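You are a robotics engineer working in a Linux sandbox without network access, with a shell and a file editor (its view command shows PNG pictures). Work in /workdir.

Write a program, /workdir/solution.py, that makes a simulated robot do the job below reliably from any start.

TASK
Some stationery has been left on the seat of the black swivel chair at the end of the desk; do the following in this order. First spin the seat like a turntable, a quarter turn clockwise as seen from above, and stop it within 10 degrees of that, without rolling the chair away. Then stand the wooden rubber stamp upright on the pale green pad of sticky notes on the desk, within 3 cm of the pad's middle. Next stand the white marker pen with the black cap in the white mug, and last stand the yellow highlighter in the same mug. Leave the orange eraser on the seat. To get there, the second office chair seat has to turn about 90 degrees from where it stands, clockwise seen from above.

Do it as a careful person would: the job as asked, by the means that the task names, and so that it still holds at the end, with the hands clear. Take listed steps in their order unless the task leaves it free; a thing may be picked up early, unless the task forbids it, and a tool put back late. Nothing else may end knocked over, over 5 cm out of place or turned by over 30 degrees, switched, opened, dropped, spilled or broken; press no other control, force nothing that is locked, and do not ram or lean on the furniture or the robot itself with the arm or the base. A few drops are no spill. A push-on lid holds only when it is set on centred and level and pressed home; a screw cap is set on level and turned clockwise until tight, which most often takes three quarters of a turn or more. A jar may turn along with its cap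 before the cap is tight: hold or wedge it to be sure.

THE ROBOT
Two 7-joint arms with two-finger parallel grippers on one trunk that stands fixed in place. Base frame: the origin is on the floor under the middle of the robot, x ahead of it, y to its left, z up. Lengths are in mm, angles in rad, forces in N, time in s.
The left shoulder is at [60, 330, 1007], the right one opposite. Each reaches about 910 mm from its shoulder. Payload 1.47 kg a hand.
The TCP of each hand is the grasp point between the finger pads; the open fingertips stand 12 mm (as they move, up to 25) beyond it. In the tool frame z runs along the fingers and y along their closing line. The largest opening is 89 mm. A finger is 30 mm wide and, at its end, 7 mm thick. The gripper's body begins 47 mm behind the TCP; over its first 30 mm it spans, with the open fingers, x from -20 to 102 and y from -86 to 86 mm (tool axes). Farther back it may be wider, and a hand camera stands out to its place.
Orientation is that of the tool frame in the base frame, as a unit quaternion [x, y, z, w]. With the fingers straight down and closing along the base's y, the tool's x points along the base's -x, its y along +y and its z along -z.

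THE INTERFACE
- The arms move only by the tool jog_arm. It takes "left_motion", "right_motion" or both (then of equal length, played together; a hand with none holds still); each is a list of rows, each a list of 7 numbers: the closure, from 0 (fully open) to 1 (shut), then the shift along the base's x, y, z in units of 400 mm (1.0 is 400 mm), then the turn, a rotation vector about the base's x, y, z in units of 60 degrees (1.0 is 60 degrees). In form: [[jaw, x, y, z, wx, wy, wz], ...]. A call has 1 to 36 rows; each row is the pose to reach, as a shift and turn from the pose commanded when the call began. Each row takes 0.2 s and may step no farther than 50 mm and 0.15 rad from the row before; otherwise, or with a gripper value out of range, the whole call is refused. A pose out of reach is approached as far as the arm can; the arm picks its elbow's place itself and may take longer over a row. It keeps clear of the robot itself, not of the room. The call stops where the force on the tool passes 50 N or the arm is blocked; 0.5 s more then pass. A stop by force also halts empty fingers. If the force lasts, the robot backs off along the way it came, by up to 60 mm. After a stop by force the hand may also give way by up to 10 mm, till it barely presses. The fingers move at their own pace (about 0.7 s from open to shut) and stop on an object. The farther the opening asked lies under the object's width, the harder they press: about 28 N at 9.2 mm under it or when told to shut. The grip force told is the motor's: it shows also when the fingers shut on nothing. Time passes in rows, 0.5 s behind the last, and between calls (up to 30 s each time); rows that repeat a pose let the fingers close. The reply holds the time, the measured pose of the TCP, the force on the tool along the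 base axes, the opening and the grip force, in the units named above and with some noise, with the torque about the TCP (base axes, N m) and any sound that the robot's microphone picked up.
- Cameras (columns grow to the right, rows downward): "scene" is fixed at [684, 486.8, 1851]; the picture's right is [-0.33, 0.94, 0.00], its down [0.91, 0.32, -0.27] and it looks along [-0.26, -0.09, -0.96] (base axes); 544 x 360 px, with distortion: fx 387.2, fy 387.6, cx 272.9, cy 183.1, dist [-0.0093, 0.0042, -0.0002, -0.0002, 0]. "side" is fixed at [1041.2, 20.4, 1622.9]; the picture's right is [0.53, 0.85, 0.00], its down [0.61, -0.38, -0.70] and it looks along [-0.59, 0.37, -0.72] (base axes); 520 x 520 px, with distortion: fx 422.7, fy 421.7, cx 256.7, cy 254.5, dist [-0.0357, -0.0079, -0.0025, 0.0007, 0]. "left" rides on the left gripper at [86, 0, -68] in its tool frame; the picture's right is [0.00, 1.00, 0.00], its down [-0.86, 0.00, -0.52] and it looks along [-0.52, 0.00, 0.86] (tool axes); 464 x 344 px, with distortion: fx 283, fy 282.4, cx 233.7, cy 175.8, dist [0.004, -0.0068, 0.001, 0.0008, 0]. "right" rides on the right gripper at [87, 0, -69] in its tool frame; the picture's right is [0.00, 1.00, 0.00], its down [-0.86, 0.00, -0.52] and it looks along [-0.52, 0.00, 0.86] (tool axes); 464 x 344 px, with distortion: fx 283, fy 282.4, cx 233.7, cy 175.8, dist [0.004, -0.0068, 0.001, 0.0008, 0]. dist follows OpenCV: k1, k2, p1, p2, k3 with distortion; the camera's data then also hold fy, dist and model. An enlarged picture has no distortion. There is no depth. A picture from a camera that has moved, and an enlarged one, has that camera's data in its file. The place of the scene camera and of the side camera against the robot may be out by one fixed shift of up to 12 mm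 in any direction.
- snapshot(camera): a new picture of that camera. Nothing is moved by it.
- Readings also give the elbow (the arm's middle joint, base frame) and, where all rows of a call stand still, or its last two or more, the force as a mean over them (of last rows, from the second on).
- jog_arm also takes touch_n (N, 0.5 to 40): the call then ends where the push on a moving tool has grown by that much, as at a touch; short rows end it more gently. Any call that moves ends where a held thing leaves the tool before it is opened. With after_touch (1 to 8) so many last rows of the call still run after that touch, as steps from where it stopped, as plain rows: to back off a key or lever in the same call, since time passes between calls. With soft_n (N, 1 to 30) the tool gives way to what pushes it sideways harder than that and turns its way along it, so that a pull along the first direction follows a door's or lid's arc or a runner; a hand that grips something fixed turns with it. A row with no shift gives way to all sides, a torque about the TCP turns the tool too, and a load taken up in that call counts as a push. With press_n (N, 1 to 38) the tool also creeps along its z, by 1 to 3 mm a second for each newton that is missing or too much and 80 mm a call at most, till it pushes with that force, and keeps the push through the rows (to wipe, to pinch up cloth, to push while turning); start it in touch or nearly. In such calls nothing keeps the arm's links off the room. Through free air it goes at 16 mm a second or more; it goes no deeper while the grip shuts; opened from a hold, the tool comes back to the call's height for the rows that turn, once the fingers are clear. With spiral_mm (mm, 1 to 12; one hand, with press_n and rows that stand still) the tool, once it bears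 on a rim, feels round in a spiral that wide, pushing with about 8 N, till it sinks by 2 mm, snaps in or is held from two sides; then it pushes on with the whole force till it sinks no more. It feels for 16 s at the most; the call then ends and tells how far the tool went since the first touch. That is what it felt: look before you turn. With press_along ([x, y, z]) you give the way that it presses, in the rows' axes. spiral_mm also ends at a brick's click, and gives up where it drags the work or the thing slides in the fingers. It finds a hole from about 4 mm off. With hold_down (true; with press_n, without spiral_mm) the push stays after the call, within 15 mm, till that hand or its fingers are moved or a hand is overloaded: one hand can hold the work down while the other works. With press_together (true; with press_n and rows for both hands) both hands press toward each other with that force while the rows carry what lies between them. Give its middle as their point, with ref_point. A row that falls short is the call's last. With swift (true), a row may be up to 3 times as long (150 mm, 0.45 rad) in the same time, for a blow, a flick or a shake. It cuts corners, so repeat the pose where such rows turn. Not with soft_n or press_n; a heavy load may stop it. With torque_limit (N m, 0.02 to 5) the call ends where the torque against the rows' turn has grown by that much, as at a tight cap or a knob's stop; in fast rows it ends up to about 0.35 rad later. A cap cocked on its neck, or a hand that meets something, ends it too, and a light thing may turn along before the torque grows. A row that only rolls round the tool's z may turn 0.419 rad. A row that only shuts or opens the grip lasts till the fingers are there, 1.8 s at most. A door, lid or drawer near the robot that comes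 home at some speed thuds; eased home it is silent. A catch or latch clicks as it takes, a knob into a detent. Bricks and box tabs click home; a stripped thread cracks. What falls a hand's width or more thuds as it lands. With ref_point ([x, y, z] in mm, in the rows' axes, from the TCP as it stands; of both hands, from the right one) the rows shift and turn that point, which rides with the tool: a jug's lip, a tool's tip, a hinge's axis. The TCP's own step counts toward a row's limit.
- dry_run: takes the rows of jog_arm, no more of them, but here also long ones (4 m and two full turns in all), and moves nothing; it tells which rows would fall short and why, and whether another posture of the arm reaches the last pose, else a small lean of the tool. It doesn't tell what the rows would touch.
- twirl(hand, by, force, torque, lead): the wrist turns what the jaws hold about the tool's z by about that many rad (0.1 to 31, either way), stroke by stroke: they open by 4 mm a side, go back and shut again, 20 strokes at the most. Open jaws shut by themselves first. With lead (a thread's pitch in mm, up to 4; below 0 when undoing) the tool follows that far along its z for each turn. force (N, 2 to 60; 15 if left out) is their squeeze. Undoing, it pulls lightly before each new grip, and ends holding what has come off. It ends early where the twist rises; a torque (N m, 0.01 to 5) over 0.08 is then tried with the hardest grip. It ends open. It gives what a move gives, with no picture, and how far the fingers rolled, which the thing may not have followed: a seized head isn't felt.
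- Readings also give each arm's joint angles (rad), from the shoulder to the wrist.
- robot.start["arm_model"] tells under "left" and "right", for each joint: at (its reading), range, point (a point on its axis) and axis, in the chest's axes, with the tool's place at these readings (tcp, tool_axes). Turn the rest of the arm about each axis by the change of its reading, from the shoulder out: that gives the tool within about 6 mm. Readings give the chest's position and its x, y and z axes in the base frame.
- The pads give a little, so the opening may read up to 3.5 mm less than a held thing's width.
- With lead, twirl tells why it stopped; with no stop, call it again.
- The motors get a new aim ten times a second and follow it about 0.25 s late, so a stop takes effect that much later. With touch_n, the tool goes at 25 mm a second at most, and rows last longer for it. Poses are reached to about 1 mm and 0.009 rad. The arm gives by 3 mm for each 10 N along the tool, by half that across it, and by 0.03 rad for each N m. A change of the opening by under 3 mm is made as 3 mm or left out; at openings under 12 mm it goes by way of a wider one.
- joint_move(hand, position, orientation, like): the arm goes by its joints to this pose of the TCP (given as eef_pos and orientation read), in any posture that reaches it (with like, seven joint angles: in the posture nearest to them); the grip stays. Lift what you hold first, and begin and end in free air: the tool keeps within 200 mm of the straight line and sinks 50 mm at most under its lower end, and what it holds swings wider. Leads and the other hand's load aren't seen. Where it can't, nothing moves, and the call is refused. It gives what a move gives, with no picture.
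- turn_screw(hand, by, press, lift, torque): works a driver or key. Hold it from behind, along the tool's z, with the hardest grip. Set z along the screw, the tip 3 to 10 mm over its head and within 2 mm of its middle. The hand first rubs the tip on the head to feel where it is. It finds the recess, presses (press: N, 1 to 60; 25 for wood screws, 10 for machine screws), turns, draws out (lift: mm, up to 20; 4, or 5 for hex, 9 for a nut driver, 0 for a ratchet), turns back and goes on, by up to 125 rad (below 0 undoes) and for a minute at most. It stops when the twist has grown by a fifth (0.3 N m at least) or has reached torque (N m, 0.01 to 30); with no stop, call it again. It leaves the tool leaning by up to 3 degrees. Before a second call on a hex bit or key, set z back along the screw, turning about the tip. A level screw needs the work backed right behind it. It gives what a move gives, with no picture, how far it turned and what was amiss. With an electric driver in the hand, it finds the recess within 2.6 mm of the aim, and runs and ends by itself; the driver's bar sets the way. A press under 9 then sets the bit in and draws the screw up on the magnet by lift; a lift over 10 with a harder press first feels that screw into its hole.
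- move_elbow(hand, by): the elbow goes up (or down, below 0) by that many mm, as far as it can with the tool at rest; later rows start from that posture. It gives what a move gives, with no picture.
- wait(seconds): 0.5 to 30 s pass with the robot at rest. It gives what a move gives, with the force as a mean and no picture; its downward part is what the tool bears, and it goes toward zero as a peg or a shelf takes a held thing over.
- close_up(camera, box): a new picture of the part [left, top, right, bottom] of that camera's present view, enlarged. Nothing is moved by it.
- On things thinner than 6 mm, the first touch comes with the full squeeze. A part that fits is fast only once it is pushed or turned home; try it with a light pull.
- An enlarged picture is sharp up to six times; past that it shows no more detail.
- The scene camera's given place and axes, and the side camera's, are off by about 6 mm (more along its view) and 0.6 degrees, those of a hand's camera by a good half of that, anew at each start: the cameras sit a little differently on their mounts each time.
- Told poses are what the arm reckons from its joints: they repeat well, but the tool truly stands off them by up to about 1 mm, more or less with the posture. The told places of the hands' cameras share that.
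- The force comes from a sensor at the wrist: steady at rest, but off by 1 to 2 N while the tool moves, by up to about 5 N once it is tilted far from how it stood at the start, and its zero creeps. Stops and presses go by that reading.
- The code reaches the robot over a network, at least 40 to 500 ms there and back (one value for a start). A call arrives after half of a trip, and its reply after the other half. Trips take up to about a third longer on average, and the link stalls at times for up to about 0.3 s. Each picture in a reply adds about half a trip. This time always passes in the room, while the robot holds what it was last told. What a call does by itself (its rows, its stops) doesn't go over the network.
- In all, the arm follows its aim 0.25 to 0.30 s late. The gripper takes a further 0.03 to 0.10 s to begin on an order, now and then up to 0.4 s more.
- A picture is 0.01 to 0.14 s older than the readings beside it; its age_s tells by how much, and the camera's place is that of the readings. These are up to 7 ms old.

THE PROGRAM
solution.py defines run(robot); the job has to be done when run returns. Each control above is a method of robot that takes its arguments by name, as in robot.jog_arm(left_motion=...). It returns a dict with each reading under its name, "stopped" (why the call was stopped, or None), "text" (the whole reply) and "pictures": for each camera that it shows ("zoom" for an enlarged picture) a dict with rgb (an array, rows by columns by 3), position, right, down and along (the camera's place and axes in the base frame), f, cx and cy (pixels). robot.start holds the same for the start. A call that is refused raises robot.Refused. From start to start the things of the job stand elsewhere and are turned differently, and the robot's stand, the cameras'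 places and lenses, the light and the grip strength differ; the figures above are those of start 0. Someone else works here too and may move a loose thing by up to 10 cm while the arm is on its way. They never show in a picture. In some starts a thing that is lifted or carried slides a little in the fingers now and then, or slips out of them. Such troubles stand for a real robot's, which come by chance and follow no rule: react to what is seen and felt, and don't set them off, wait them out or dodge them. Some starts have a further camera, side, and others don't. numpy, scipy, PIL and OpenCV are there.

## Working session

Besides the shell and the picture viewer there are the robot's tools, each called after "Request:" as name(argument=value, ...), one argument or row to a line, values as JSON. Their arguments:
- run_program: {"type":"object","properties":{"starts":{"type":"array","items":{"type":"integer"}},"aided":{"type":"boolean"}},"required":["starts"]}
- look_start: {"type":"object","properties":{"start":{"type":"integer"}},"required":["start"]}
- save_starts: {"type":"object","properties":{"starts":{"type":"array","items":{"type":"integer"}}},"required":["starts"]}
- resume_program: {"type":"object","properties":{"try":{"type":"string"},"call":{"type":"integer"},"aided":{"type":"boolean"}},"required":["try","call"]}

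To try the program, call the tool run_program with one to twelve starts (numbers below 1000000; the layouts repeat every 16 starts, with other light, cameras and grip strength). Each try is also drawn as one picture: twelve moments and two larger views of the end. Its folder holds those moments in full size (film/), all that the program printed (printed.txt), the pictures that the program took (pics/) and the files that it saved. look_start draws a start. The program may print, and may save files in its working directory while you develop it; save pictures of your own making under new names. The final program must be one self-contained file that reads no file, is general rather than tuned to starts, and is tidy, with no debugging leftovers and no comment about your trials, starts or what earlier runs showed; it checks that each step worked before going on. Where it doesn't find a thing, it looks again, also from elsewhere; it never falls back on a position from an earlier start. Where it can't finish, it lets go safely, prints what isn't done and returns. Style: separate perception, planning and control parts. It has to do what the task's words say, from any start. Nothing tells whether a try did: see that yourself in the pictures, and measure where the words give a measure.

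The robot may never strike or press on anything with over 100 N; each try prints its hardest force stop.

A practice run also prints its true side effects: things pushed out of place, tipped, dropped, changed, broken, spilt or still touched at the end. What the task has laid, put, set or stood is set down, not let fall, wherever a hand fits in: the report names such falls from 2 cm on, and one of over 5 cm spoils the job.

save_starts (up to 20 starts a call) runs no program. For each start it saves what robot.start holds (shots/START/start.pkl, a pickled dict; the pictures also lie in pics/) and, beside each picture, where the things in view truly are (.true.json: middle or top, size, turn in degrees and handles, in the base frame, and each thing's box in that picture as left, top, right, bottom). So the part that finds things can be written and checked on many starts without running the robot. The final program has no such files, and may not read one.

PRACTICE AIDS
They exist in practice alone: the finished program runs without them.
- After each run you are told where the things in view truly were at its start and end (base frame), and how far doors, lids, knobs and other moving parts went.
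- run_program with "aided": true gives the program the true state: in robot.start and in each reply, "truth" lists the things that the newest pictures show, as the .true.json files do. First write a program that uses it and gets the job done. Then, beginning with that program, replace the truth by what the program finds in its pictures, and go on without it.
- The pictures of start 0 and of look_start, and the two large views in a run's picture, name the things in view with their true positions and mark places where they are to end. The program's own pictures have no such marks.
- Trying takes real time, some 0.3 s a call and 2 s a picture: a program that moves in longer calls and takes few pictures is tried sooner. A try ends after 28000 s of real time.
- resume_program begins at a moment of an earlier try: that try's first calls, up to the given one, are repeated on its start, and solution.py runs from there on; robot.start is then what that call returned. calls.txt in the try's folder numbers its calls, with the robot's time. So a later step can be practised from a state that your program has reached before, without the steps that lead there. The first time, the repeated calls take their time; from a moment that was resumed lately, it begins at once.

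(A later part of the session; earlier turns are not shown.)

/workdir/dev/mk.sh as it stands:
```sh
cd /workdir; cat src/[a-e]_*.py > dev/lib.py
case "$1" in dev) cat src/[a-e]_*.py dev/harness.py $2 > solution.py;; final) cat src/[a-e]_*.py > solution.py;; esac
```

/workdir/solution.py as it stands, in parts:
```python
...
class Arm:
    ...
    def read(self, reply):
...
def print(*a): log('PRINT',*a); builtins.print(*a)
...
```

```bash
cd /workdir && cat dev/harness.py dev/sum.py
```

```text
# ---- development harness ----
import json, pickle, time, traceback, builtins
np.set_printoptions(precision=1, suppress=True, linewidth=220)
LOG=open('log.txt','w'); H={'T':{}, 'n':0, 'scores':[], 'recs':[], 't':0}
def log(*a): LOG.write('%3d %4.0fs '%(H['n'],H['t'])+' '.join(str(x) for x in a)+'\n'); LOG.flush()
def print(*a): log('PRINT',*a); builtins.print(*a)
CH='second office chair seat'
class Spy:
    def __init__(s,robot):
        H['K']={k:Kinematics(robot.start,k) for k in ('left','right')}; s._r=robot; s.start=robot.start; s.Refused=robot.Refused; H['T']={t['name']:t for t in robot.start.get('truth',[])}
    def __getattr__(s,name):
        def f(**kw):
            q0=H.get('q',{}).get(kw.get('hand'))
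            r2=lambda x: np.round(x,2).tolist() if x is not None else None
            try: r=getattr(s._r,name)(**kw)
            except s.Refused as e:
                log('REFUSED',name,kw.get('hand'),np.array(kw.get('position',0)),e,'from',r2(q0),'like',r2(kw.get('like')))
                H.setdefault('jm',[]).append(dict(n=H['n'],q0=q0,kw=kw,q=None)); raise
            if 'left_joint angles' in r: H['q']={k:r[k+'_joint angles'] for k in ('left','right')}
            H['n']+=1; H['t']=r.get('time',H['t'])
            if r['stopped'] and 'as much as was asked' not in r['stopped']: log('STOP',name,r['stopped'])
            for k in r:
                if 'sound' in k or 'hear' in k: log('SOUND',k,r[k])
            if name=='joint_move' and 'like' in kw:
                H.setdefault('jm',[]).append(dict(n=H['n'],q0=q0,kw=kw,q=H['q'][kw['hand']]))
                d=joint_distance(np.array(r[kw['hand']+'_joint angles']),np.array(kw['like']))
                if d>120 and np.abs(np.subtract(*H['K'][kw['hand']].forward([H['q'][kw['hand']],kw['like']])[2])).max()>30: log('OFFPATH',kw['hand'],round(d),'from',r2(q0),'like',r2(kw['like']),'got',r2(H['q'][kw['hand']]))
            if r['pictures']:
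                for t in r.get('truth',[]): H['T'][t['name']]=t
                for p in r['pictures'].values(): p['n']=H['n']
            return r
        return f
_init=View.__init__
def __init(self,p): _init(self,p); self.pic=p
View.__init__=__init
_surest=surest
def surest(fits,least):
    H['scores'].append(max(fits,key=lambda p:p[0])); return _surest(fits,least)
def true_place(name):
    T=H['T']
    if name==STAMP: return at_height(T['sticky notes']['centre'],PAD_TOP)
    return at_height(np.array(T['mug']['centre'])-19*heading(T['mug']['yaw']*DEG),MUG_FLOOR)
def true_chair(): C=H['T'][CH]; return chair_pose(*C['pivot'][:2],(C['now']-90)*DEG)
def err(fn,a,r):
    T=H['T']
    try:
        if r is None:
            return 'None'+(' truth %s'%T[a[1]]['centre'] if fn in('find_resting','find_in_mug') and a[1] in T else '')
        if fn=='find_chair': c=true_chair(); return '%s %.1fdeg'%((r.p-c.p)[:2],wrap(yaw_of(r)-yaw_of(c))/DEG)
        if fn=='find_desk': return '%s %.1fdeg'%((r.p-true_chair().p-[-266,-383,0])[:2],yaw_of(r)/DEG)
        if fn=='find_bin': return (r-true_chair().p-[275,-654,0])[:2]
        if fn=='find_place': return (r-true_place(a[1]))[:2]
        if fn=='find_bare_patches': return len(r)
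        if fn=='find_held':
            w=Thing(r.name,a[2]@r.pose); g=Thing(r.name,a[2]@a[1].pose); t=T[r.name]; el=lambda th:(np.arccos(min(1,th.axis[2])) if r.name==STAMP else np.arcsin(abs(th.axis[2])))/DEG
            return 'est %s guess %s tilt est %.0f guess %.0f true %s'%(w.middle-t['centre'],g.middle-t['centre'],el(w),el(g),t['tilt'])
        return '%s tilt %.0f true %s'%(r.middle-T[r.name]['centre'],np.arcsin(min(1,abs(r.axis[2])))/DEG,T[r.name]['tilt'])
    except KeyError: return 'found'
def plain(x):
    if isinstance(x,View): return ('View',{k:v for k,v in x.pic.items()})
    if isinstance(x,Pose): return ('Pose',x.p,x.R)
    if isinstance(x,Thing): return ('Thing',x.name,plain(x.pose),x.support)
    if isinstance(x,Area): return ('Area',plain(x.pose),x.reach)
    if isinstance(x,list): return [plain(y) for y in x]
    return x
def wrap_finder(fn):
    inner=globals()[fn]
    def f(*a):
        H['scores']=[]; r=inner(*a); sc=H['scores'][-1][0] if H['scores'] else 0
        nm=a[1] if len(a)>1 and isinstance(a[1],str) else ''
        log('  ',fn[5:],nm,'%.2f'%sc,err(fn,a,r))
        H['recs'].append(dict(fn=fn,n=H['n'],args=plain(list(a)),score=sc,result=plain(r) if fn!='find_bare_patches' else None,T=dict(H['T'])))
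        return r
    globals()[fn]=f
for fn in [k for k in list(globals()) if k.startswith('find_')]: wrap_finder(fn)
def wrap_method(cls,m,after=None):
    inner=getattr(cls,m)
    def f(self,*a,**k):
        if not after: log(m,*[x.side if isinstance(x,Arm) else x for x in a if isinstance(x,(str,Arm,int,float))])
        r=inner(self,*a,**k)
        if after: after(self,r,*a)
        return r
    setattr(cls,m,f)
for m in ('swivel','deliver','take','stand','release','lay_down','clear_hands'): wrap_method(Job,m)
wrap_method(Job,'line_up',lambda s,w,*a: log('  way',w[0].side,w[1].choice,'cost %.1f'%w[1].cost))
wrap_method(Arm,'feel',lambda s,r,goal,force: log('  feel',r,s.pose.p-goal.p,s.force))
wrap_method(Arm,'set_jaws',lambda s,r,o: o==0 and log('  grip',s.opening,s.force))
wrap_method(Planner,'path',lambda s,r,*a: r is None and log('NOPATH'))
wrap_method(Pilot,'_reach',lambda s,w,arm,ways: log('  at',arm.side,w.hover.p.round(),'cost %.1f'%w.cost))
_run=run
def run(robot):
    t0=time.process_time()
    try: _run(Spy(robot))
    except Exception: print(traceback.format_exc()[-900:])
    log('cpu',round(time.process_time()-t0))
    pickle.dump(H['recs'],open('recs.pkl','wb')); pickle.dump(H.get('jm',[]),open('jm.pkl','wb'))
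wrap_method(Arm,'clamp',lambda s,r,o: log('  clamp',s.opening,s.force))
# summary of runs: sum.py pattern [v]
import sys,glob,re
for d in sorted(glob.glob('/workdir/runs/'+sys.argv[1]),key=lambda d:(d.split('/')[-1][:3],int(d.split('start')[-1]))):
    try: L=open(d+'/log.txt').read().splitlines()
    except FileNotFoundError: continue
    print('==',d.split('/')[-1],L[-1].strip(),'refused',sum('REFUSED' in l for l in L))
    for l in L:
        w=l.split()
        if len(w)<3: continue
        if w[2] in('STOP','NOPATH','SOUND') or w[2]=='PRINT' and w[3]!='Done:' or w[2]=='OFFPATH' or w[2] in ('lay_down',) or ' None' in l and w[2]!='resting': print('   ',l[:200])
```

```bash
cd /workdir && sh dev/mk.sh final && python3 -c "import ast,sys; ast.parse(open('solution.py').read()); print('ok')" && wc solution.py
```

```text
ok
 1689  9715 82032 solution.py
```

Request:
run_program(
  starts=[500,501,502],
)

```text
start 500: the program ran to its end; ended at 302 s after 164 calls; force stops 0; side effects: none; picture: runs/024_start500/film.png
truly, at the start (base frame, mm): second office chair seat middle [500.0, 500.0, 591.0], turned to 90.0 degrees (shut 0.0, open 90.0); rubber stamp middle [441.0, 278.0, 505.0], turned -90.0 degrees; sticky notes middle [364.0, -304.0, 755.0], turned 5.0 degrees; marker pen middle [618.0, 438.0, 475.0], turned -17.0 degrees; mug middle [602.0, -219.0, 797.0], turned 79.0 degrees; highlighter middle [524.0, 254.0, 474.0], turned 64.0 degrees
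truly, at the end (base frame, mm): second office chair seat middle [600.0, 403.0, 591.0], turned to 1.6 degrees (shut 0.0, open 90.0); rubber stamp middle [365.0, -303.0, 799.0], turned -132.0 degrees; sticky notes middle [364.0, -304.0, 755.0], turned 5.0 degrees; marker pen middle [614.0, -250.0, 824.0], turned 118.0 degrees; mug middle [602.0, -219.0, 797.0], turned 79.0 degrees; highlighter middle [604.0, -231.0, 813.0], turned -1.0 degrees
truly, parts that move: second office chair seat turns from 0 (shut) to 90 (open) degrees: 90 at the start, 1.4 to 90 on the way, 1.6 at the end
Done: the seat is turned, the stamp stands on the pad and both pens stand in the mug.

start 501: the program ran to its end; ended at 273 s after 159 calls; force stops 0; side effects: none; picture: runs/024_start501/film.png
truly, at the start (base frame, mm): second office chair seat middle [500.0, 550.0, 591.0], turned to 90.0 degrees (shut 0.0, open 90.0); rubber stamp middle [668.0, 436.0, 505.0], turned -90.0 degrees; sticky notes middle [389.0, -74.0, 755.0], turned -6.0 degrees; marker pen middle [384.0, 581.0, 475.0], turned -26.0 degrees; mug middle [569.0, -74.0, 797.0], turned -67.0 degrees; highlighter middle [622.0, 375.0, 474.0], turned -88.0 degrees
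truly, at the end (base frame, mm): second office chair seat middle [600.0, 449.0, 591.0], turned to -0.3 degrees (shut 0.0, open 90.0); rubber stamp middle [391.0, -74.0, 799.0], turned -81.0 degrees; sticky notes middle [389.0, -74.0, 755.0], turned -6.0 degrees; marker pen middle [572.0, -76.0, 824.0], turned -48.0 degrees; mug middle [569.0, -74.0, 797.0], turned -67.0 degrees; highlighter middle [555.0, -71.0, 816.0], turned -81.0 degrees
truly, parts that move: second office chair seat turns from 0 (shut) to 90 (open) degrees: 90 at the start, -0.3 to 90.1 on the way, -0.3 at the end
Done: the seat is turned, the stamp stands on the pad and both pens stand in the mug.

start 502: the program ran to its end; ended at 330 s after 166 calls; force stops 0; side effects: none; picture: runs/024_start502/film.png
truly, at the start (base frame, mm): second office chair seat middle [500.0, 550.0, 591.0], turned to 90.0 degrees (shut 0.0, open 90.0); rubber stamp middle [698.0, 457.0, 505.0], turned -90.0 degrees; sticky notes middle [389.0, -201.0, 755.0], turned -176.0 degrees; marker pen middle [535.0, 342.0, 475.0], turned 99.0 degrees; mug middle [582.0, -105.0, 797.0], turned 119.0 degrees; highlighter middle [649.0, 269.0, 474.0], turned 63.0 degrees
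truly, at the end (base frame, mm): second office chair seat middle [600.0, 447.0, 591.0], turned to -1.8 degrees (shut 0.0, open 90.0); rubber stamp middle [386.0, -210.0, 799.0], turned -130.0 degrees; sticky notes middle [389.0, -201.0, 755.0], turned -176.0 degrees; marker pen middle [604.0, -135.0, 824.0], turned -14.0 degrees; mug middle [582.0, -105.0, 797.0], turned 119.0 degrees; highlighter middle [585.0, -130.0, 813.0], turned -59.0 degrees
truly, parts that move: second office chair seat turns from 0 (shut) to 90 (open) degrees: 90 at the start, -1.8 to 90.1 on the way, -1.8 at the end
Done: the seat is turned, the stamp stands on the pad and both pens stand in the mug.
```

View /workdir/runs/024_start502/film.png

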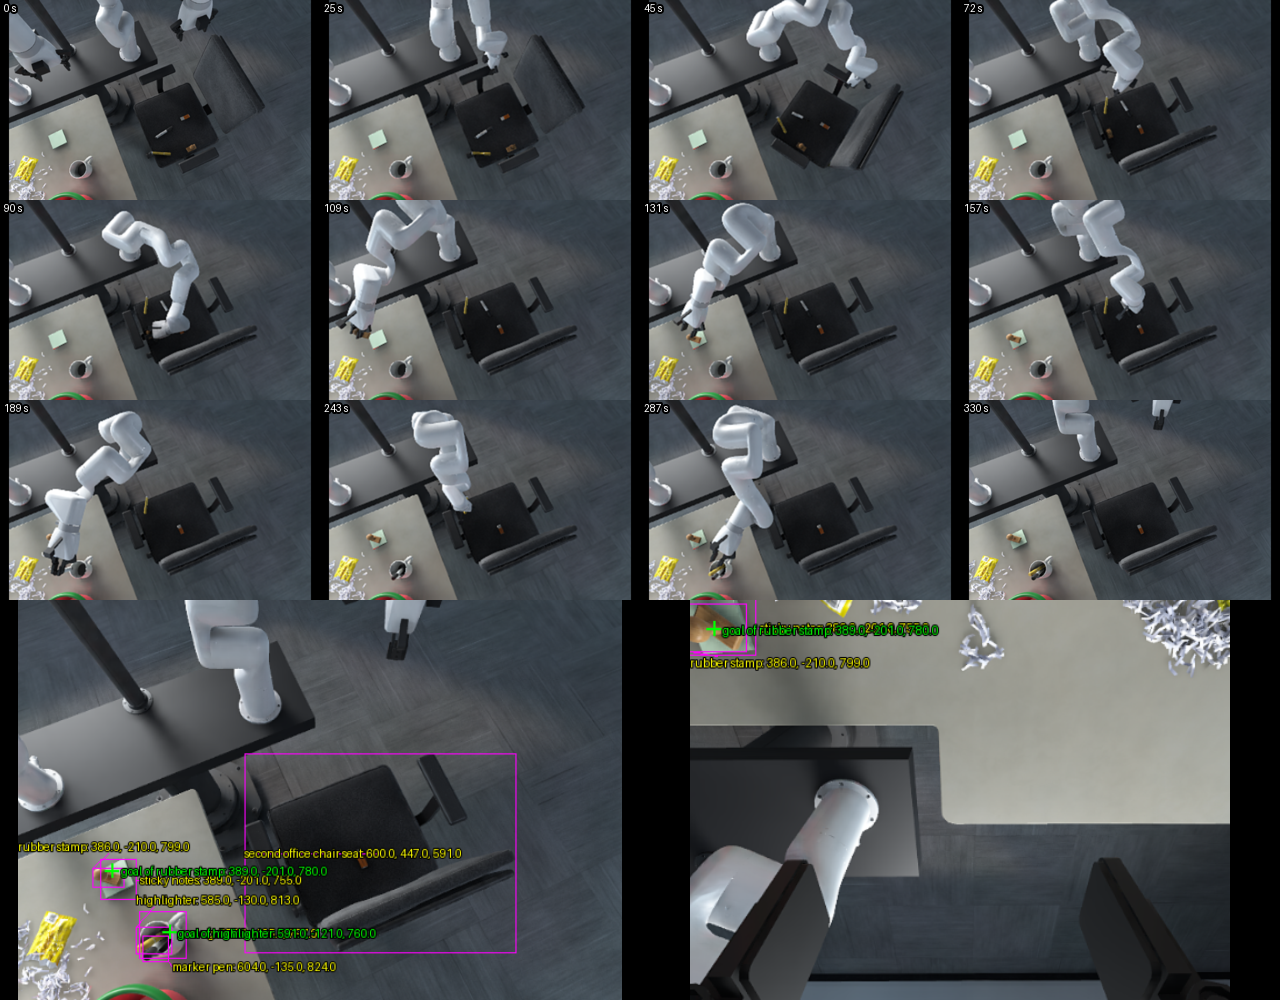

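```bash
cd /workdir && sh dev/mk.sh dev
```

```text
(no output)
```

Request:
run_program(
  starts=[300,301,302,303,304,305,306,307,308,309,310,311],
  aided=true,
)

```text
start 300: the program ran to its end; ended at 306 s after 180 calls; force stops 0; side effects: none; picture: runs/025_start300/film.png
truly, at the start (base frame, mm): second office chair seat middle [500.0, 550.0, 591.0], turned to 90.0 degrees (shut 0.0, open 90.0); rubber stamp middle [559.0, 291.0, 505.0], turned -90.0 degrees; sticky notes middle [350.0, -227.0, 755.0], turned 71.0 degrees; marker pen middle [337.0, 471.0, 475.0], turned 98.0 degrees; mug middle [550.0, -148.0, 797.0], turned -109.0 degrees; highlighter middle [676.0, 335.0, 474.0], turned 91.0 degrees
truly, at the end (base frame, mm): second office chair seat middle [601.0, 449.0, 591.0], turned to -0.3 degrees (shut 0.0, open 90.0); rubber stamp middle [349.0, -226.0, 799.0], turned -131.0 degrees; sticky notes middle [350.0, -227.0, 755.0], turned 71.0 degrees; marker pen middle [574.0, -140.0, 824.0], turned 137.0 degrees; mug middle [550.0, -148.0, 797.0], turned -109.0 degrees; highlighter middle [560.0, -124.0, 812.0], turned -172.0 degrees
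truly, parts that move: second office chair seat turns from 0 (shut) to 90 (open) degrees: 90 at the start, -0.3 to 90 on the way, -0.3 at the end
Setback: the marker pen slipped out of the fingers.
Done: the seat is turned, the stamp stands on the pad and both pens stand in the mug.

start 301: the program ran to its end; ended at 430 s after 197 calls; force stops 0; side effects: none; picture: runs/025_start301/film.png
truly, at the start (base frame, mm): second office chair seat middle [600.0, 350.0, 591.0], turned to 90.0 degrees (shut 0.0, open 90.0); rubber stamp middle [761.0, 248.0, 505.0], turned -90.0 degrees; sticky notes middle [462.0, -327.0, 755.0], turned -65.0 degrees; marker pen middle [547.0, 124.0, 475.0], turned -79.0 degrees; mug middle [634.0, -417.0, 797.0], turned 158.0 degrees; highlighter middle [702.0, 337.0, 474.0], turned 102.0 degrees
truly, at the end (base frame, mm): second office chair seat middle [700.0, 248.0, 591.0], turned to -0.8 degrees (shut 0.0, open 90.0); rubber stamp middle [463.0, -331.0, 799.0], turned -171.0 degrees; sticky notes middle [462.0, -327.0, 755.0], turned -65.0 degrees; marker pen middle [669.0, -432.0, 824.0], turned -21.0 degrees; mug middle [634.0, -417.0, 797.0], turned 158.0 degrees; highlighter middle [657.0, -414.0, 814.0], turned 8.0 degrees
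truly, parts that move: second office chair seat turns from 0 (shut) to 90 (open) degrees: 90 at the start, -0.8 to 90.2 on the way, -0.8 at the end
Done: the seat is turned, the stamp stands on the pad and both pens stand in the mug.

start 302: the program ran to its end; ended at 307 s after 167 calls; force stops 0; side effects: none; picture: runs/025_start302/film.png
truly, at the start (base frame, mm): second office chair seat middle [600.0, 350.0, 591.0], turned to 90.0 degrees (shut 0.0, open 90.0); rubber stamp middle [643.0, 325.0, 505.0], turned -90.0 degrees; sticky notes middle [457.0, -397.0, 755.0], turned -10.0 degrees; marker pen middle [508.0, 63.0, 475.0], turned 40.0 degrees; mug middle [496.0, -280.0, 797.0], turned 13.0 degrees; highlighter middle [786.0, 102.0, 474.0], turned 5.0 degrees
truly, at the end (base frame, mm): second office chair seat middle [700.0, 251.0, 591.0], turned to 0.4 degrees (shut 0.0, open 90.0); rubber stamp middle [466.0, -390.0, 799.0], turned 115.0 degrees; sticky notes middle [457.0, -397.0, 755.0], turned -10.0 degrees; marker pen middle [480.0, -301.0, 821.0], turned -36.0 degrees; mug middle [496.0, -280.0, 797.0], turned 13.0 degrees; highlighter middle [464.0, -284.0, 814.0], turned 68.0 degrees
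truly, parts that move: second office chair seat turns from 0 (shut) to 90 (open) degrees: 90 at the start, 0.3 to 90.3 on the way, 0.4 at the end
Done: the seat is turned, the stamp stands on the pad and both pens stand in the mug.

start 303: the program ran to its end; ended at 336 s after 153 calls; force stops 0; side effects: none; picture: runs/025_start303/film.png
truly, at the start (base frame, mm): second office chair seat middle [500.0, 550.0, 591.0], turned to 90.0 degrees (shut 0.0, open 90.0); rubber stamp middle [620.0, 450.0, 505.0], turned -90.0 degrees; sticky notes middle [329.0, 1.0, 755.0], turned 101.0 degrees; marker pen middle [392.0, 503.0, 475.0], turned -45.0 degrees; mug middle [583.0, -166.0, 797.0], turned -68.0 degrees; highlighter middle [563.0, 307.0, 474.0], turned 116.0 degrees
truly, at the end (base frame, mm): second office chair seat middle [600.0, 450.0, 591.0], turned to 0.1 degrees (shut 0.0, open 90.0); rubber stamp middle [327.0, 3.0, 799.0], turned -102.0 degrees; sticky notes middle [329.0, 1.0, 755.0], turned 101.0 degrees; marker pen middle [590.0, -162.0, 824.0], turned -48.0 degrees; mug middle [583.0, -166.0, 797.0], turned -68.0 degrees; highlighter middle [574.0, -153.0, 818.0], turned -19.0 degrees
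truly, parts that move: second office chair seat turns from 0 (shut) to 90 (open) degrees: 90 at the start, 0.1 to 90.2 on the way, 0.1 at the end
Done: the seat is turned, the stamp stands on the pad and both pens stand in the mug.

start 304: the program ran to its end; ended at 274 s after 160 calls; force stops 0; side effects: none; picture: runs/025_start304/film.png
truly, at the start (base frame, mm): second office chair seat middle [500.0, 550.0, 591.0], turned to 90.0 degrees (shut 0.0, open 90.0); rubber stamp middle [663.0, 439.0, 505.0], turned -90.0 degrees; sticky notes middle [463.0, 28.0, 755.0], turned 25.0 degrees; marker pen middle [356.0, 414.0, 475.0], turned -136.0 degrees; mug middle [626.0, 23.0, 797.0], turned -27.0 degrees; highlighter middle [375.0, 262.0, 474.0], turned -118.0 degrees
truly, at the end (base frame, mm): second office chair seat middle [600.0, 449.0, 591.0], turned to -0.8 degrees (shut 0.0, open 90.0); rubber stamp middle [463.0, 27.0, 799.0], turned -90.0 degrees; sticky notes middle [463.0, 28.0, 755.0], turned 25.0 degrees; marker pen middle [629.0, 30.0, 822.0], turned -154.0 degrees; mug middle [626.0, 23.0, 797.0], turned -27.0 degrees; highlighter middle [607.0, 23.0, 813.0], turned -58.0 degrees
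truly, parts that move: second office chair seat turns from 0 (shut) to 90 (open) degrees: 90 at the start, -0.8 to 90 on the way, -0.8 at the end
Done: the seat is turned, the stamp stands on the pad and both pens stand in the mug.

start 305: the program ran to its end; ended at 183 s after 96 calls; force stops 0; side effects: none; picture: runs/025_start305/film.png
truly, at the start (base frame, mm): second office chair seat middle [500.0, 550.0, 591.0], turned to 90.0 degrees (shut 0.0, open 90.0); rubber stamp middle [386.0, 480.0, 505.0], turned -90.0 degrees; sticky notes middle [347.0, -170.0, 755.0], turned 64.0 degrees; marker pen middle [445.0, 613.0, 475.0], turned 25.0 degrees; mug middle [576.0, -173.0, 797.0], turned -143.0 degrees; highlighter middle [677.0, 369.0, 474.0], turned -46.0 degrees
truly, at the end (base frame, mm): second office chair seat middle [600.0, 450.0, 591.0], turned to 0.0 degrees (shut 0.0, open 90.0); rubber stamp middle [348.0, -172.0, 799.0], turned 109.0 degrees; sticky notes middle [347.0, -170.0, 755.0], turned 64.0 degrees; marker pen middle [663.0, 505.0, 475.0], turned -65.0 degrees; mug middle [576.0, -173.0, 797.0], turned -143.0 degrees; highlighter middle [419.0, 273.0, 474.0], turned -136.0 degrees
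truly, parts that move: second office chair seat turns from 0 (shut) to 90 (open) degrees: 90 at the start, 0 to 90 on the way, 0 at the end
Setback: no hand can get at the marker pen.
Setback: no hand can get at the marker pen.
Setback: no hand can get at the marker pen.
Setback: no hand can get at the marker pen.
Setback: no hand can get at the marker pen.
Setback: no hand can get at the marker pen.
Setback: no hand can get at the marker pen.
Setback: no hand can get at the marker pen.
Stopped, as moving the marker pen failed 8 times. Not done: marker pen, highlighter.

start 306: the program ran to its end; ended at 294 s after 157 calls; force stops 0; side effects: none; picture: runs/025_start306/film.png
truly, at the start (base frame, mm): second office chair seat middle [600.0, 350.0, 591.0], turned to 90.0 degrees (shut 0.0, open 90.0); rubber stamp middle [579.0, 221.0, 505.0], turned -90.0 degrees; sticky notes middle [475.0, -328.0, 755.0], turned 158.0 degrees; marker pen middle [484.0, 215.0, 475.0], turned -114.0 degrees; mug middle [727.0, -208.0, 797.0], turned -79.0 degrees; highlighter middle [742.0, 115.0, 474.0], turned 19.0 degrees
truly, at the end (base frame, mm): second office chair seat middle [700.0, 252.0, 591.0], turned to 1.0 degrees (shut 0.0, open 90.0); rubber stamp middle [475.0, -327.0, 799.0], turned -127.0 degrees; sticky notes middle [475.0, -328.0, 755.0], turned 158.0 degrees; marker pen middle [740.0, -200.0, 824.0], turned -24.0 degrees; mug middle [727.0, -208.0, 797.0], turned -79.0 degrees; highlighter middle [720.0, -199.0, 813.0], turned 127.0 degrees
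truly, parts that move: second office chair seat turns from 0 (shut) to 90 (open) degrees: 90 at the start, 0.8 to 90 on the way, 1 at the end
Done: the seat is turned, the stamp stands on the pad and both pens stand in the mug.

start 307: the program ran to its end; ended at 341 s after 183 calls; force stops 0; side effects: none; picture: runs/025_start307/film.png
truly, at the start (base frame, mm): second office chair seat middle [500.0, 550.0, 591.0], turned to 90.0 degrees (shut 0.0, open 90.0); rubber stamp middle [535.0, 432.0, 505.0], turned -90.0 degrees; sticky notes middle [315.0, 19.0, 755.0], turned 73.0 degrees; marker pen middle [415.0, 391.0, 475.0], turned -121.0 degrees; mug middle [429.0, -157.0, 797.0], turned -106.0 degrees; highlighter middle [303.0, 397.0, 474.0], turned 121.0 degrees
truly, at the end (base frame, mm): second office chair seat middle [600.0, 452.0, 591.0], turned to 1.1 degrees (shut 0.0, open 90.0); rubber stamp middle [315.0, 23.0, 799.0], turned -117.0 degrees; sticky notes middle [315.0, 19.0, 755.0], turned 73.0 degrees; marker pen middle [445.0, -157.0, 824.0], turned -63.0 degrees; mug middle [429.0, -157.0, 797.0], turned -106.0 degrees; highlighter middle [443.0, -134.0, 814.0], turned -171.0 degrees
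truly, parts that move: second office chair seat turns from 0 (shut) to 90 (open) degrees: 90 at the start, 0.8 to 90.1 on the way, 1.1 at the end
Setback: the highlighter slipped out of the fingers.
Done: the seat is turned, the stamp stands on the pad and both pens stand in the mug.

start 308: the program ran to its end; ended at 330 s after 180 calls; force stops 0; side effects: none; picture: runs/025_start308/film.png
truly, at the start (base frame, mm): second office chair seat middle [500.0, 500.0, 591.0], turned to 90.0 degrees (shut 0.0, open 90.0); rubber stamp middle [441.0, 278.0, 505.0], turned -90.0 degrees; sticky notes middle [364.0, -304.0, 755.0], turned 5.0 degrees; marker pen middle [618.0, 438.0, 475.0], turned -17.0 degrees; mug middle [602.0, -219.0, 797.0], turned 79.0 degrees; highlighter middle [524.0, 254.0, 474.0], turned 64.0 degrees
truly, at the end (base frame, mm): second office chair seat middle [600.0, 400.0, 591.0], turned to 0.3 degrees (shut 0.0, open 90.0); rubber stamp middle [359.0, -301.0, 799.0], turned -142.0 degrees; sticky notes middle [364.0, -304.0, 755.0], turned 5.0 degrees; marker pen middle [617.0, -246.0, 824.0], turned 153.0 degrees; mug middle [602.0, -219.0, 797.0], turned 79.0 degrees; highlighter middle [594.0, -247.0, 813.0], turned -48.0 degrees
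truly, parts that move: second office chair seat turns from 0 (shut) to 90 (open) degrees: 90 at the start, 0.3 to 90 on the way, 0.3 at the end
Setback: the highlighter slipped out of the fingers.
Done: the seat is turned, the stamp stands on the pad and both pens stand in the mug.

start 309: the program ran to its end; ended at 308 s after 167 calls; force stops 0; side effects: none; picture: runs/025_start309/film.png
truly, at the start (base frame, mm): second office chair seat middle [500.0, 550.0, 591.0], turned to 90.0 degrees (shut 0.0, open 90.0); rubber stamp middle [668.0, 436.0, 505.0], turned -90.0 degrees; sticky notes middle [389.0, -74.0, 755.0], turned -6.0 degrees; marker pen middle [384.0, 581.0, 475.0], turned -26.0 degrees; mug middle [569.0, -74.0, 797.0], turned -67.0 degrees; highlighter middle [622.0, 375.0, 474.0], turned -88.0 degrees
truly, at the end (base frame, mm): second office chair seat middle [600.0, 449.0, 591.0], turned to -0.7 degrees (shut 0.0, open 90.0); rubber stamp middle [396.0, -62.0, 799.0], turned -100.0 degrees; sticky notes middle [389.0, -74.0, 755.0], turned -6.0 degrees; marker pen middle [579.0, -62.0, 823.0], turned 7.0 degrees; mug middle [569.0, -74.0, 797.0], turned -67.0 degrees; highlighter middle [555.0, -70.0, 815.0], turned -67.0 degrees
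truly, parts that move: second office chair seat turns from 0 (shut) to 90 (open) degrees: 90 at the start, -0.7 to 90.3 on the way, -0.7 at the end
Done: the seat is turned, the stamp stands on the pad and both pens stand in the mug.

start 310: the program ran to its end; ended at 343 s after 165 calls; force stops 0; side effects: none; picture: runs/025_start310/film.png
truly, at the start (base frame, mm): second office chair seat middle [500.0, 550.0, 591.0], turned to 90.0 degrees (shut 0.0, open 90.0); rubber stamp middle [698.0, 457.0, 505.0], turned -90.0 degrees; sticky notes middle [389.0, -201.0, 755.0], turned -176.0 degrees; marker pen middle [535.0, 342.0, 475.0], turned 99.0 degrees; mug middle [582.0, -105.0, 797.0], turned 119.0 degrees; highlighter middle [649.0, 269.0, 474.0], turned 63.0 degrees
truly, at the end (base frame, mm): second office chair seat middle [600.0, 451.0, 591.0], turned to 0.7 degrees (shut 0.0, open 90.0); rubber stamp middle [388.0, -203.0, 799.0], turned -127.0 degrees; sticky notes middle [389.0, -201.0, 755.0], turned -176.0 degrees; marker pen middle [608.0, -131.0, 824.0], turned -7.0 degrees; mug middle [582.0, -105.0, 797.0], turned 119.0 degrees; highlighter middle [588.0, -127.0, 812.0], turned -69.0 degrees
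truly, parts that move: second office chair seat turns from 0 (shut) to 90 (open) degrees: 90 at the start, 0.7 to 90 on the way, 0.7 at the end
Done: the seat is turned, the stamp stands on the pad and both pens stand in the mug.

start 311: the program ran to its end; ended at 280 s after 162 calls; force stops 0; side effects: none; picture: runs/025_start311/film.png
truly, at the start (base frame, mm): second office chair seat middle [500.0, 550.0, 591.0], turned to 90.0 degrees (shut 0.0, open 90.0); rubber stamp middle [554.0, 315.0, 505.0], turned -90.0 degrees; sticky notes middle [360.0, -171.0, 755.0], turned 179.0 degrees; marker pen middle [385.0, 342.0, 475.0], turned 97.0 degrees; mug middle [482.0, 25.0, 797.0], turned 19.0 degrees; highlighter middle [620.0, 498.0, 474.0], turned 48.0 degrees
truly, at the end (base frame, mm): second office chair seat middle [601.0, 449.0, 591.0], turned to -0.6 degrees (shut 0.0, open 90.0); rubber stamp middle [355.0, -173.0, 799.0], turned -130.0 degrees; sticky notes middle [360.0, -171.0, 755.0], turned 179.0 degrees; marker pen middle [480.0, 7.0, 824.0], turned -7.0 degrees; mug middle [482.0, 25.0, 797.0], turned 19.0 degrees; highlighter middle [459.0, 8.0, 814.0], turned 105.0 degrees
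truly, parts that move: second office chair seat turns from 0 (shut) to 90 (open) degrees: 90 at the start, -0.7 to 90 on the way, -0.6 at the end
Done: the seat is turned, the stamp stands on the pad and both pens stand in the mug.
```

```bash
cd /workdir && python3 dev/sum.py '025*'
```

```text
== 025_start300 179  306s cpu 51 refused 1
     84  145s STOP jog_arm stopped in row 4 (left hand): the held thing left the tool; the commanded pose is now the measured one
     84  145s PRINT Setback: the marker pen slipped out of the fingers.
== 025_start301 197  429s cpu 50 refused 0
    129  283s lay_down left
== 025_start302 167  307s cpu 49 refused 0
      0    0s    desk  0.21 None
      4    5s    bin  0.00 None
    155  282s    in_mug marker pen 0.50 None truth [480.0, -301.0, 821.0]
    159  290s    in_mug marker pen 0.40 None truth [480.0, -301.0, 821.0]
== 025_start303 153  336s cpu 45 refused 0
      0    0s    desk  0.14 None
== 025_start304 159  274s cpu 44 refused 1
== 025_start305 96  183s cpu 45 refused 0
      0    0s    desk  0.00 None
     77  145s PRINT Setback: no hand can get at the marker pen.
     82  155s PRINT Setback: no hand can get at the marker pen.
     84  159s PRINT Setback: no hand can get at the marker pen.
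     86  163s PRINT Setback: no hand can get at the marker pen.
     88  167s PRINT Setback: no hand can get at the marker pen.
     90  170s PRINT Setback: no hand can get at the marker pen.
     92  174s PRINT Setback: no hand can get at the marker pen.
     94  177s PRINT Setback: no hand can get at the marker pen.
     94  177s PRINT Stopped, as moving the marker pen failed 8 times. Not done: marker pen, highlighter.
== 025_start306 157  294s cpu 43 refused 0
== 025_start307 179  340s cpu 51 refused 4
    119  231s STOP jog_arm stopped in row 4 (left hand): the held thing left the tool; the commanded pose is now the measured one
    119  231s PRINT Setback: the highlighter slipped out of the fingers.
== 025_start308 178  330s cpu 52 refused 2
      0    0s    desk  0.34 None
    125  234s STOP jog_arm stopped in row 4 (left hand): the held thing left the tool; the commanded pose is now the measured one
    125  234s PRINT Setback: the highlighter slipped out of the fingers.
== 025_start309 167  308s cpu 45 refused 0
      0    0s    desk  0.33 None
== 025_start310 165  343s cpu 44 refused 0
== 025_start311 162  280s cpu 43 refused 0
```

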